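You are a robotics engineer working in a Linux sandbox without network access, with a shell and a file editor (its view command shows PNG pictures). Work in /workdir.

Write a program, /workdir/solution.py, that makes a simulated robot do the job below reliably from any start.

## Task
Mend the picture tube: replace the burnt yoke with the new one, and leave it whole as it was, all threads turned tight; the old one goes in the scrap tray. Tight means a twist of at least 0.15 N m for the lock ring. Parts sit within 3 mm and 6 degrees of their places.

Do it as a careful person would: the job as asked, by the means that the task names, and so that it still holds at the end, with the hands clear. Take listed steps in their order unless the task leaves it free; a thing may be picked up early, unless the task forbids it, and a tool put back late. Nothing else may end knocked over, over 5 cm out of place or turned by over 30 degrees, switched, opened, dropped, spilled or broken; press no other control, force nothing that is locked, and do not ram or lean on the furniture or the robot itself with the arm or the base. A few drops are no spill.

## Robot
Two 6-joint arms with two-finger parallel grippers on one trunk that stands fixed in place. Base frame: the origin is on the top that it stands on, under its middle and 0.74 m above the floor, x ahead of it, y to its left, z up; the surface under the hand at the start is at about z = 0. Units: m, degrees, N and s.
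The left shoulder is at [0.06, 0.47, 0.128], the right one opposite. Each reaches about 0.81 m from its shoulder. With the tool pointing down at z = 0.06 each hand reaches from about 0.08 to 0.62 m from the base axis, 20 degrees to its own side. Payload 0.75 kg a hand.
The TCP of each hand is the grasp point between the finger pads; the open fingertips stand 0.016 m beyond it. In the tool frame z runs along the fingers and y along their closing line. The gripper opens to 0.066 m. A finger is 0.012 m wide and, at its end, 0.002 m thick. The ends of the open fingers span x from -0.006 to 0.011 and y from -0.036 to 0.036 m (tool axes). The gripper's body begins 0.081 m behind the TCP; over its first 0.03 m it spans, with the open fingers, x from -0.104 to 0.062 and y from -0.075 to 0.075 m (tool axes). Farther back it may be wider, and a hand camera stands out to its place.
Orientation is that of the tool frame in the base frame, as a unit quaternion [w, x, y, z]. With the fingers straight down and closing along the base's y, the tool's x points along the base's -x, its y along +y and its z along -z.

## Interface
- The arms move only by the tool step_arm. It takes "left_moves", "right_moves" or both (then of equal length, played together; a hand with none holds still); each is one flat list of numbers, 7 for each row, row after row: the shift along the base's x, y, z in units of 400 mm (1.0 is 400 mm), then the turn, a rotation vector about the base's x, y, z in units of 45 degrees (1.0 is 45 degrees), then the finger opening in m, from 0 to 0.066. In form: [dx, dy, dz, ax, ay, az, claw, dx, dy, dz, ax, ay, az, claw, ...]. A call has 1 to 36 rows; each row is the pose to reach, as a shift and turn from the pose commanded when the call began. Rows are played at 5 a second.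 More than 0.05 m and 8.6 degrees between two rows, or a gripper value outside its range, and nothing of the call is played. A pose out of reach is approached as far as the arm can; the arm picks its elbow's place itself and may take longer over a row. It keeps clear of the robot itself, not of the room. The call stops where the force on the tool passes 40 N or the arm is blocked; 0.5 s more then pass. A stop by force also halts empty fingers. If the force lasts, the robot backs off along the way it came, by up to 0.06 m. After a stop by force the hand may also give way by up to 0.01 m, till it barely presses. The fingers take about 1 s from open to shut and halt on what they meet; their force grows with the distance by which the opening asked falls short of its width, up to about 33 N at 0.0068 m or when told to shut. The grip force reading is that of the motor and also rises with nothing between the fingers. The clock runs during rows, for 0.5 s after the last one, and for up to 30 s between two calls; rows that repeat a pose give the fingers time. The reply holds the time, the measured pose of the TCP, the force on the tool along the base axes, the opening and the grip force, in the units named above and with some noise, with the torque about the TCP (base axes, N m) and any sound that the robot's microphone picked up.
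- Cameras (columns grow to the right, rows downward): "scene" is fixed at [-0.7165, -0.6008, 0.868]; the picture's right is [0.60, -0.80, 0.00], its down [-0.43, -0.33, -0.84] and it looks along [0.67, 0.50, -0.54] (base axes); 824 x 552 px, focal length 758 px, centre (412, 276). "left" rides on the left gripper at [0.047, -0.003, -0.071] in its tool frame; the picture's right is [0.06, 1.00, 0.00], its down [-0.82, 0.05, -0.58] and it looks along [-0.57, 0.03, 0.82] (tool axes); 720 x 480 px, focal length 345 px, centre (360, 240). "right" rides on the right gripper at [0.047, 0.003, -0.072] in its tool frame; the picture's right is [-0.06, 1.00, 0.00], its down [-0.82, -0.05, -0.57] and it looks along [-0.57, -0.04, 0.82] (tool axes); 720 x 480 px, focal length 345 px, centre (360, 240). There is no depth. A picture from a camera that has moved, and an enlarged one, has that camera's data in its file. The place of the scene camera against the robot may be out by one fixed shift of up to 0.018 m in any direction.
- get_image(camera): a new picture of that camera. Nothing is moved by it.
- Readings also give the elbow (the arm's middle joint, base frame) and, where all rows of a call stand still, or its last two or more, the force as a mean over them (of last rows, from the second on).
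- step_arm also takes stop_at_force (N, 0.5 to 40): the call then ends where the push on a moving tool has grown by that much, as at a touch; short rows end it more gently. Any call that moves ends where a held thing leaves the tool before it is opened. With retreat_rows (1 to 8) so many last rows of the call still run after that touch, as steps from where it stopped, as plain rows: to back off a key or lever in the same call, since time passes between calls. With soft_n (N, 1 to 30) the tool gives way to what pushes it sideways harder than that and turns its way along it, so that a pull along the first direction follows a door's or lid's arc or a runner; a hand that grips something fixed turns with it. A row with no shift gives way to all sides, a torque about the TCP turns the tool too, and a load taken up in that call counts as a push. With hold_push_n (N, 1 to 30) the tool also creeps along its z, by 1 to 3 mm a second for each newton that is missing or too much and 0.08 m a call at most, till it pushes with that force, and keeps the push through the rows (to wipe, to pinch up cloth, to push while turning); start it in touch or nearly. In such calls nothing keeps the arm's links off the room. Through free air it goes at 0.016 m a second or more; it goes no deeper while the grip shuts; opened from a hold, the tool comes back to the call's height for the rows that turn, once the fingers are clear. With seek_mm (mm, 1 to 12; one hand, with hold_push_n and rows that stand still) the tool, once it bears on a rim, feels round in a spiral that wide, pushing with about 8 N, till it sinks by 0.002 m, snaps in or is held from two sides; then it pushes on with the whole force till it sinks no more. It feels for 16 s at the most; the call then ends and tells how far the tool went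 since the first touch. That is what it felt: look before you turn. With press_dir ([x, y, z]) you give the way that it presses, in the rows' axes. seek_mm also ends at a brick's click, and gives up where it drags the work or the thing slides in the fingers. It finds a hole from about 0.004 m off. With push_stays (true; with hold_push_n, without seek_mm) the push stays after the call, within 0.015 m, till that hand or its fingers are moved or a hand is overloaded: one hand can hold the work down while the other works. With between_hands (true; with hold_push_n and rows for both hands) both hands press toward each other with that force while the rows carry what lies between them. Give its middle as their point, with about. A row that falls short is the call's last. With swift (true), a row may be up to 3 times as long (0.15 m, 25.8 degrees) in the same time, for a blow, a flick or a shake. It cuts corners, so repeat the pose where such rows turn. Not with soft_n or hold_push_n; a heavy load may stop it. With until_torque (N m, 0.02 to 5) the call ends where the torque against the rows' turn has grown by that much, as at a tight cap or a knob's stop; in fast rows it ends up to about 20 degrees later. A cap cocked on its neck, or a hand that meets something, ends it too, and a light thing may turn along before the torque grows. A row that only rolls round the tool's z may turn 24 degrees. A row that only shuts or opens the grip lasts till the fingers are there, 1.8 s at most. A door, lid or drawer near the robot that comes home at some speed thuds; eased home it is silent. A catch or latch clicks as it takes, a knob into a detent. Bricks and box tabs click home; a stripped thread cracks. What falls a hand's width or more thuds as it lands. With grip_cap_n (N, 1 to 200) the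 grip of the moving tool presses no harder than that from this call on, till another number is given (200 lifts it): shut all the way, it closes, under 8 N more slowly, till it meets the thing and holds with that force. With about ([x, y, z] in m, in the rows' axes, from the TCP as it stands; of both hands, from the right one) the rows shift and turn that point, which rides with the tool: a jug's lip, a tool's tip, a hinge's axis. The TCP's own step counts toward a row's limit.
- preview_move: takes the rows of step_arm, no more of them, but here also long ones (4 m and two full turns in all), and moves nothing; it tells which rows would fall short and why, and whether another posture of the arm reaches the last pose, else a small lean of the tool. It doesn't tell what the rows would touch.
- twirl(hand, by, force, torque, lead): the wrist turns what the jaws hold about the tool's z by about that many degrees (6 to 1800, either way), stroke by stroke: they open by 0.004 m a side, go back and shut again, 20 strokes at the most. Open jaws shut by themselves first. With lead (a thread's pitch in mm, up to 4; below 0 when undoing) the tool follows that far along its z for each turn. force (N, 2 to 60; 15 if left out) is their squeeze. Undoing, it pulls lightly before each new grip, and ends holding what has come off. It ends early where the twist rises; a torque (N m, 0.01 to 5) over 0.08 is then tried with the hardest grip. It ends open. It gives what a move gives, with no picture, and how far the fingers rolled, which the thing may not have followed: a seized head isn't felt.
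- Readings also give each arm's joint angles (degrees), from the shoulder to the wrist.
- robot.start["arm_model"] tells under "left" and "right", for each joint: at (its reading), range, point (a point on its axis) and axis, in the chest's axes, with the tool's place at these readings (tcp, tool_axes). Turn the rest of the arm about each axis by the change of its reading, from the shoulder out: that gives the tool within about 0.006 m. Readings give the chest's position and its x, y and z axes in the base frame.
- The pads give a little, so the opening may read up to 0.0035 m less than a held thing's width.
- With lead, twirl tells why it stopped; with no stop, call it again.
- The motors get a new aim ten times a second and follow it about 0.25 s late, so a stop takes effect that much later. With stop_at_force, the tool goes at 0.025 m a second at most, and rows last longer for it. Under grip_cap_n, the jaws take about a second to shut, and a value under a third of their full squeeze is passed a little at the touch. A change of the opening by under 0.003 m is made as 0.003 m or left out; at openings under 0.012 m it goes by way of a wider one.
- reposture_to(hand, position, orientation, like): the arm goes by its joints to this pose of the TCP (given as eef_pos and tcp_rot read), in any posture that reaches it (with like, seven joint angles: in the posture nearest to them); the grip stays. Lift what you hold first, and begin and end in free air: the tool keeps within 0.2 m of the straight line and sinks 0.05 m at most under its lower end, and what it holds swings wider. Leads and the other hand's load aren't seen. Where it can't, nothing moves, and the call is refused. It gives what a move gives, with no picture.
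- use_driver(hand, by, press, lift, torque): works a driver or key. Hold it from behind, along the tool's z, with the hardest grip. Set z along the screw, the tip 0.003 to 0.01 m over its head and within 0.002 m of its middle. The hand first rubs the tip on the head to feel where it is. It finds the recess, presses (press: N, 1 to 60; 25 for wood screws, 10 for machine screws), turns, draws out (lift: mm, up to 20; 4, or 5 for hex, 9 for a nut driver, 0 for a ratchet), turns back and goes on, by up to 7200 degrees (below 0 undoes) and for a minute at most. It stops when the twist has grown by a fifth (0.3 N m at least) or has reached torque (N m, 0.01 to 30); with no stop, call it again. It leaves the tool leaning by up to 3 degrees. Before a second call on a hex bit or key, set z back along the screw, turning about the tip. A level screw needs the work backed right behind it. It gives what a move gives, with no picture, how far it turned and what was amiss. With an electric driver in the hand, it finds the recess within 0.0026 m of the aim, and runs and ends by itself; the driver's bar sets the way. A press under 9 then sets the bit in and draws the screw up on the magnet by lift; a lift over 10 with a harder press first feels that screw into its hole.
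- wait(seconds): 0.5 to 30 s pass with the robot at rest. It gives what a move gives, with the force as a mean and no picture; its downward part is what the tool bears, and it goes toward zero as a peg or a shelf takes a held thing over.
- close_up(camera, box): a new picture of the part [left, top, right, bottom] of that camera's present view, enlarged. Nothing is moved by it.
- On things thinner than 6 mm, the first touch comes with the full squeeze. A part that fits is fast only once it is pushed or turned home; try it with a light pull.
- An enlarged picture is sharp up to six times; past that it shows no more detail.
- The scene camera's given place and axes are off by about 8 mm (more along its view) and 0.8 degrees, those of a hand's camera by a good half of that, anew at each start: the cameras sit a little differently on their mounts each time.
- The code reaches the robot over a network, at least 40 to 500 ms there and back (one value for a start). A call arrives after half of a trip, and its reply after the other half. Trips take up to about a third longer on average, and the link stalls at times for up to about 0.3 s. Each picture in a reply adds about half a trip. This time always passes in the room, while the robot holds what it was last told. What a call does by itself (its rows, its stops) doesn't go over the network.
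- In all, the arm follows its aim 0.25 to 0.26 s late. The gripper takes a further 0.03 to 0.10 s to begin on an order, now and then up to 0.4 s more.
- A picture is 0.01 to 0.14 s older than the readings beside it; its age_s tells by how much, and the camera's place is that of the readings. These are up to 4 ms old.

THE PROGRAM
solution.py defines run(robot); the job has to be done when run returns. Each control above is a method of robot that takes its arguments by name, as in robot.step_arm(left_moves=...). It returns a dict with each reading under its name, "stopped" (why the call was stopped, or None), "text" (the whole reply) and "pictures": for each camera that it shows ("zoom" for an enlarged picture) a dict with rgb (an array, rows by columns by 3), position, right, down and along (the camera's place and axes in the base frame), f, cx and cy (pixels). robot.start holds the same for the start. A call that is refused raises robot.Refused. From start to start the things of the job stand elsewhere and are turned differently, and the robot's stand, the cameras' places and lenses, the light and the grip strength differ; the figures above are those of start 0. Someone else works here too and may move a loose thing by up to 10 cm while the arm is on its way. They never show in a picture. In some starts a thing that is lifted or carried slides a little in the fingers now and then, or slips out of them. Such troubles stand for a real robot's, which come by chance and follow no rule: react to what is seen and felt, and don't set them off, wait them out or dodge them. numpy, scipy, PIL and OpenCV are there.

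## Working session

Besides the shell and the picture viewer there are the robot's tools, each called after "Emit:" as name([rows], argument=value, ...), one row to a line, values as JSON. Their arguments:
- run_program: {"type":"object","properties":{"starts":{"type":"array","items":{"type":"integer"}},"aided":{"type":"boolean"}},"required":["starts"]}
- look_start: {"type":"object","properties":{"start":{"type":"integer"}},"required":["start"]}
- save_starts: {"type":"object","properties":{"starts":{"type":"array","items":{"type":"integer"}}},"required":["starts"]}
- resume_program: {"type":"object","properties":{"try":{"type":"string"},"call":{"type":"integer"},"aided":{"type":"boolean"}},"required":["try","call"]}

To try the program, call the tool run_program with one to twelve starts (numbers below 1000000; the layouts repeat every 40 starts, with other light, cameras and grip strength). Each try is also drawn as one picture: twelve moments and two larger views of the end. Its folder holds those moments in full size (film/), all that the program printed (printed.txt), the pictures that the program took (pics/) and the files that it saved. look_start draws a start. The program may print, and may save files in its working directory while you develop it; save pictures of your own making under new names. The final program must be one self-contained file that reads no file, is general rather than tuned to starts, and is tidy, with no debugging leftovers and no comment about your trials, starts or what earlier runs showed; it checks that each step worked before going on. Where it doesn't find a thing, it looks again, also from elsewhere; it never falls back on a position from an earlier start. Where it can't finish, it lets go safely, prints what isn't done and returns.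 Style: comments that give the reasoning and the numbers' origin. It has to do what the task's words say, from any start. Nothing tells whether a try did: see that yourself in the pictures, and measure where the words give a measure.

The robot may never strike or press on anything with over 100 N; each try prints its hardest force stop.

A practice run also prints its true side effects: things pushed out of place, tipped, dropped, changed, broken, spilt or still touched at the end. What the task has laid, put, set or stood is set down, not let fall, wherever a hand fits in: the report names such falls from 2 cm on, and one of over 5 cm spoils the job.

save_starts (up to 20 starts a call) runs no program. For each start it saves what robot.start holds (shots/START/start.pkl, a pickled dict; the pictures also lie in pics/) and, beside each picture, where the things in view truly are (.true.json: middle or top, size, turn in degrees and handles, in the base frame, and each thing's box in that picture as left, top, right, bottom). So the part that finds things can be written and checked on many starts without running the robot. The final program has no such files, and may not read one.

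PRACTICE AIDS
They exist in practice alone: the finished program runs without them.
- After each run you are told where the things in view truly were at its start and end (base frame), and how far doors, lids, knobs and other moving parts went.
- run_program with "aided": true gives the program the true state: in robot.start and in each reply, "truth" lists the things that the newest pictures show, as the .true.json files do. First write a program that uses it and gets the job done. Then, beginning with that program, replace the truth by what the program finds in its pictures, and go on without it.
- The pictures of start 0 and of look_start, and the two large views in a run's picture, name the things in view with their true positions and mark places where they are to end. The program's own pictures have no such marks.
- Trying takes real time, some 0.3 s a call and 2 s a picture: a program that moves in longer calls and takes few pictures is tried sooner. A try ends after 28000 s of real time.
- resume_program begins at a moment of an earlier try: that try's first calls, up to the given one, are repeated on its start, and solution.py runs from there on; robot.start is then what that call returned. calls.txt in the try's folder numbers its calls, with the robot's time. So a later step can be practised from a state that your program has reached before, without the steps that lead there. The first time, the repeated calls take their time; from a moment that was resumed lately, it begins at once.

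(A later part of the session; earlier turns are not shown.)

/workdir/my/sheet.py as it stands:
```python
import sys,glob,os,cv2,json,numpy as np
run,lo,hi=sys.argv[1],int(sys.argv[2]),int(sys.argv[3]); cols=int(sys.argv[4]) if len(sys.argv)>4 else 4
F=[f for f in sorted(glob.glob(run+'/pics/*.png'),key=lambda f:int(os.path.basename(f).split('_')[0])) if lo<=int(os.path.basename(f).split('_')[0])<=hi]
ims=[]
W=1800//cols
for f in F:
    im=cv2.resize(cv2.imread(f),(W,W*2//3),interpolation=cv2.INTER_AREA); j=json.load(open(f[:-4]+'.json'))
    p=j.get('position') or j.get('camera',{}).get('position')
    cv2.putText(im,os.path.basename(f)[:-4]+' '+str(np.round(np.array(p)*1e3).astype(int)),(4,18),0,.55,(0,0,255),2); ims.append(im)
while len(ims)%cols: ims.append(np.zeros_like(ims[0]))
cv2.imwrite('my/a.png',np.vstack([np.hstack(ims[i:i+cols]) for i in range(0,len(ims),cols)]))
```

View /workdir/my/a.png

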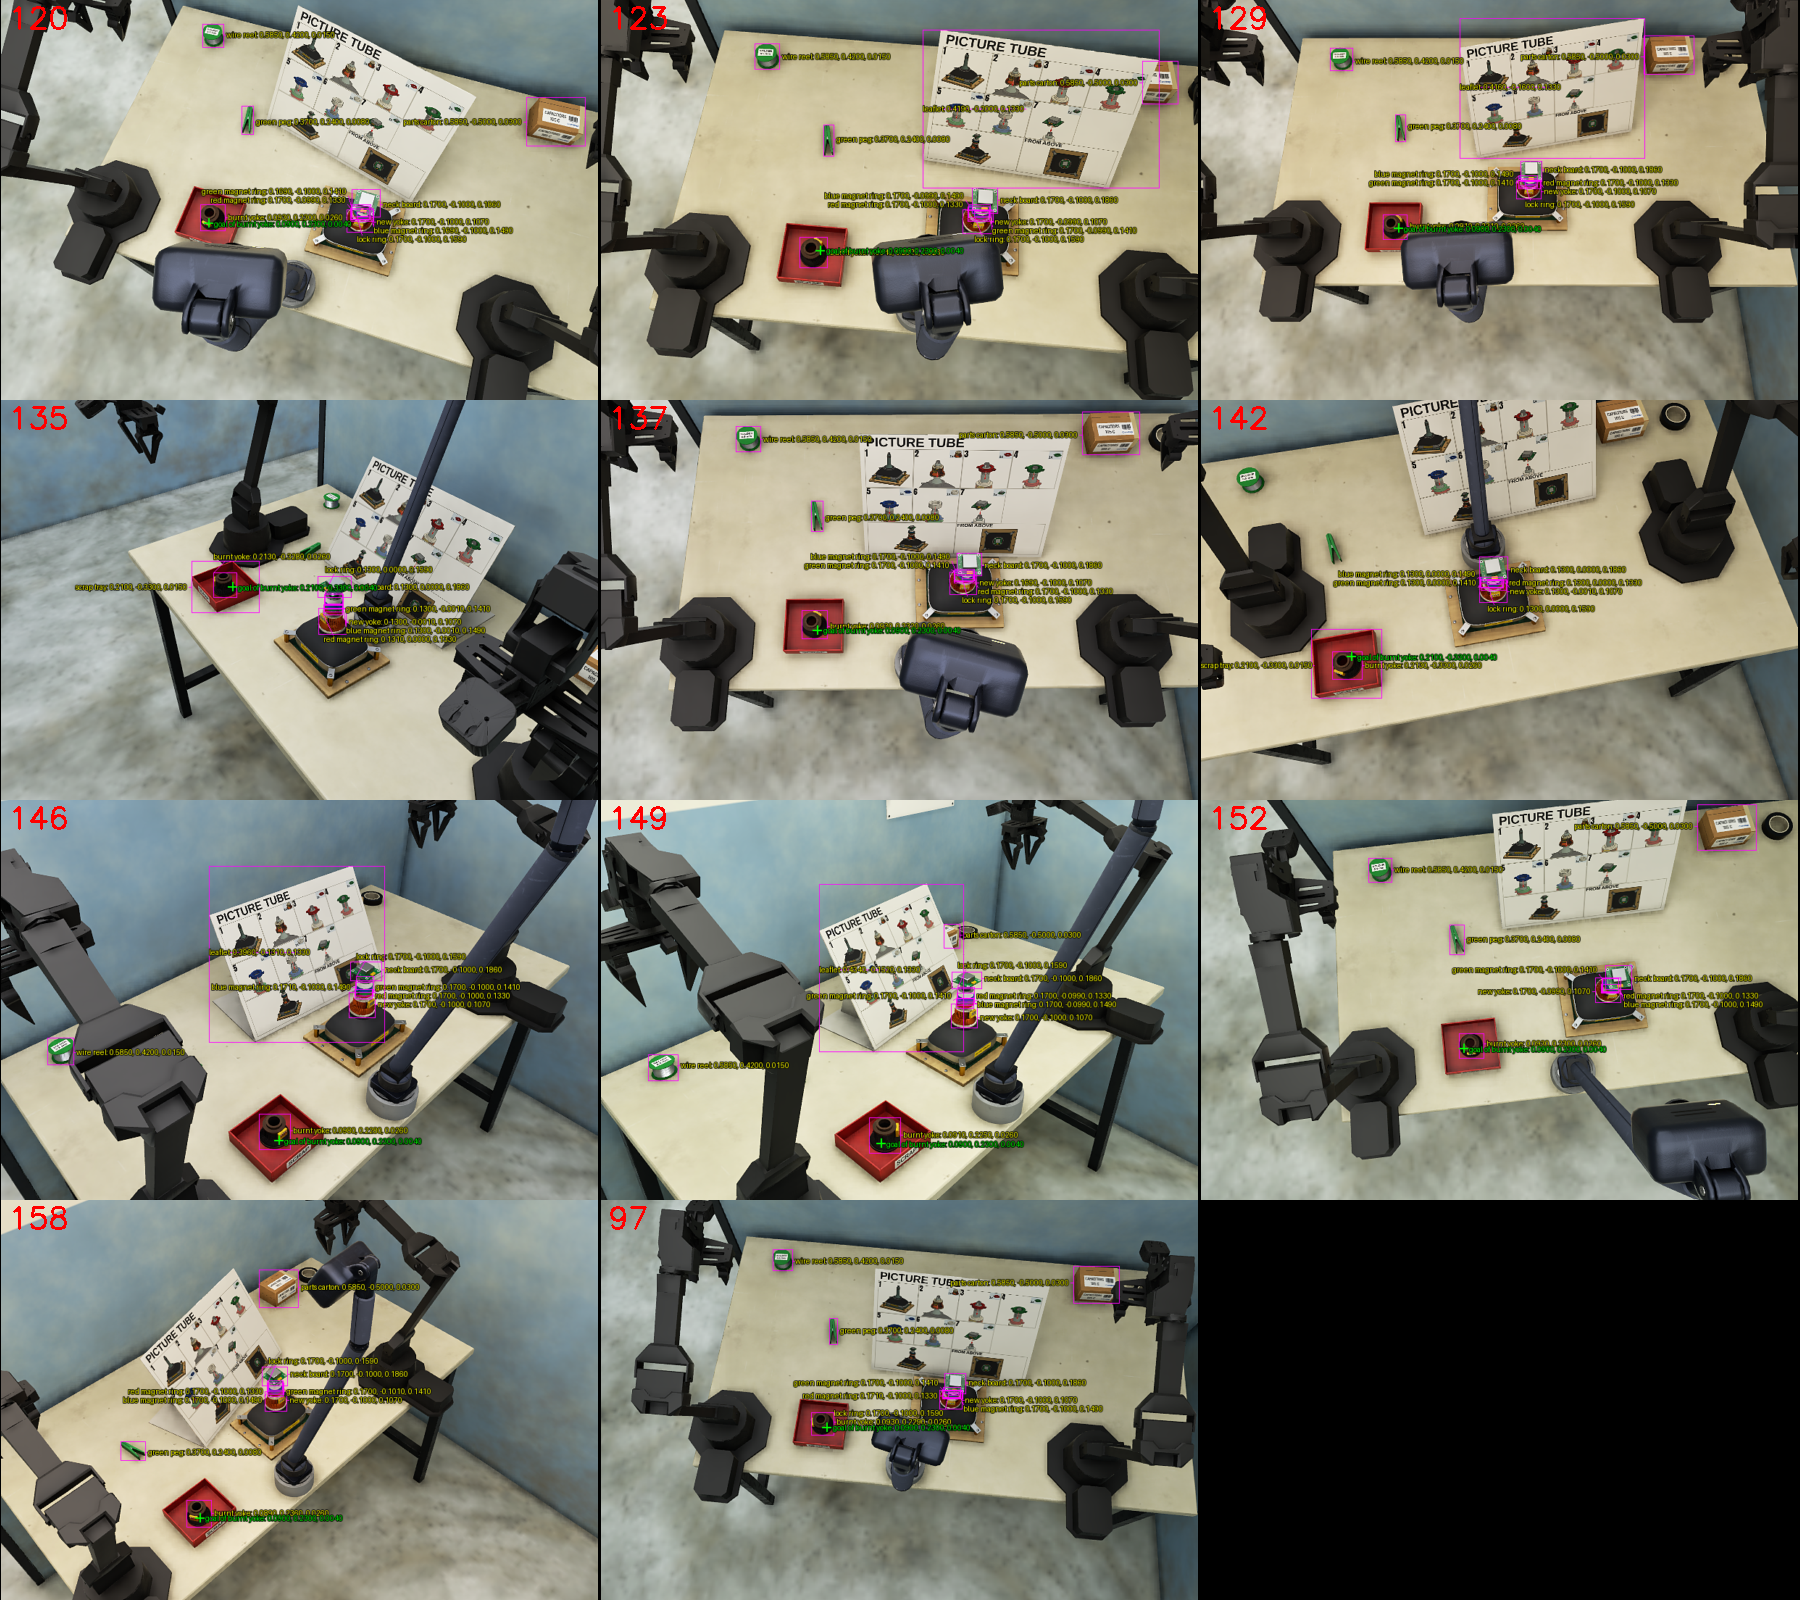

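```bash
cd /workdir; python3 my/sheet.py runs/037_start152 490 600 4; cmp solution.py my/final_037.py && echo same
```

```text
same
```

View /workdir/my/a.png

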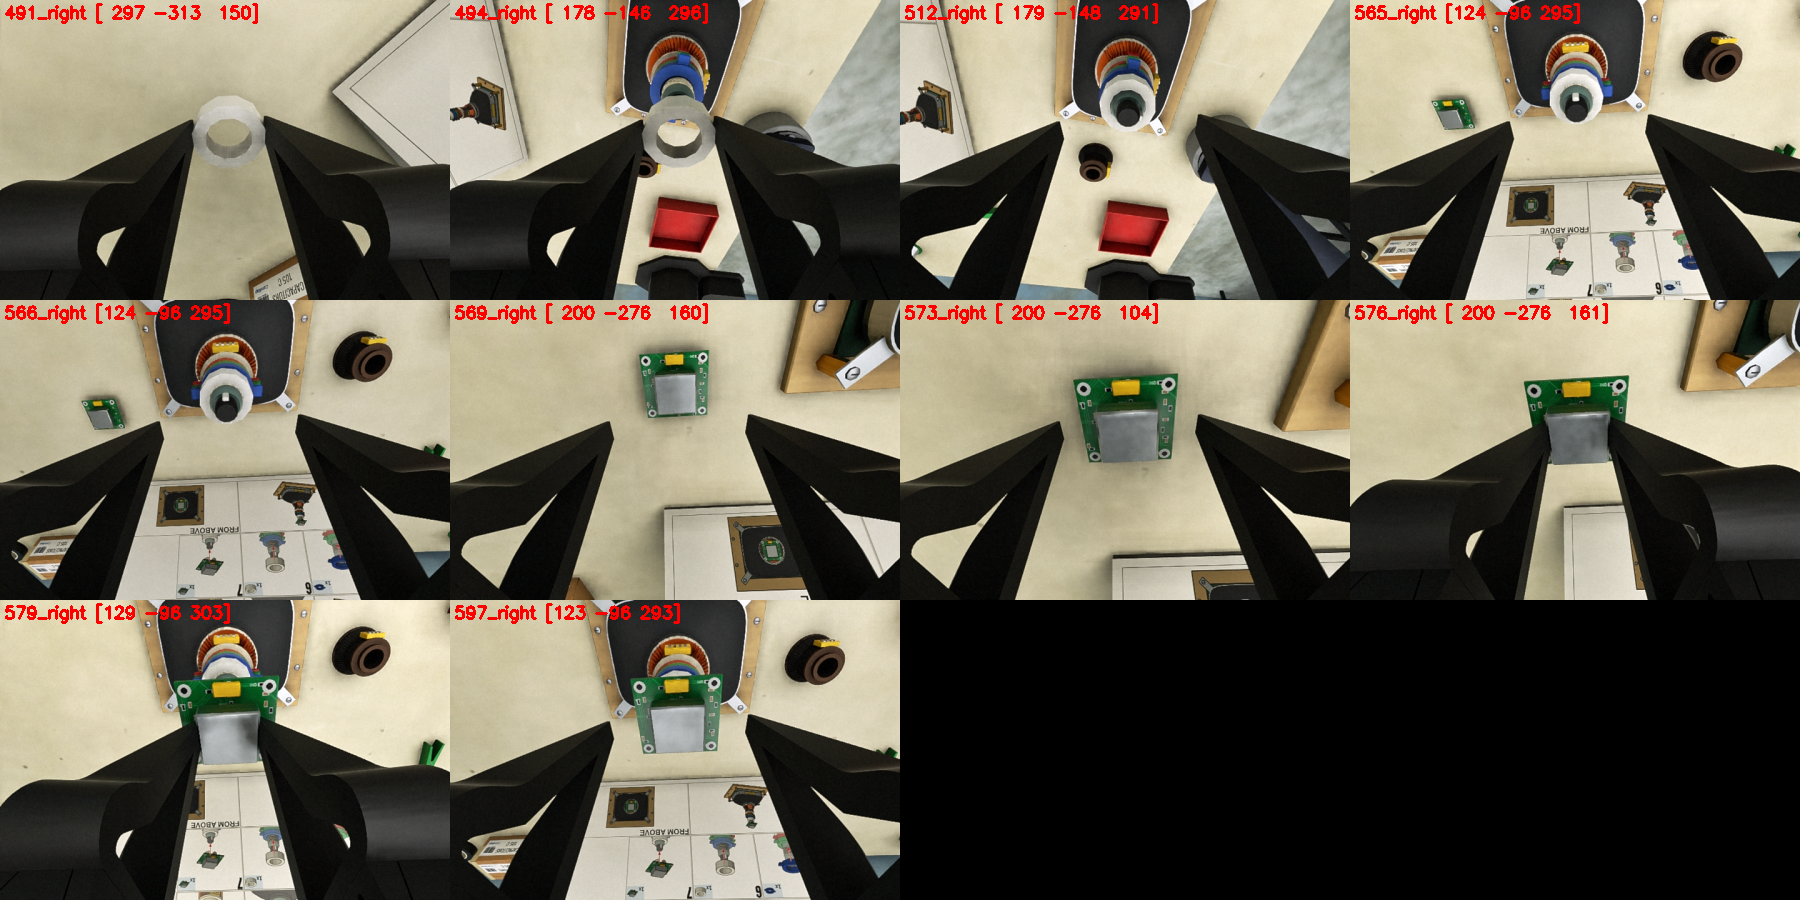

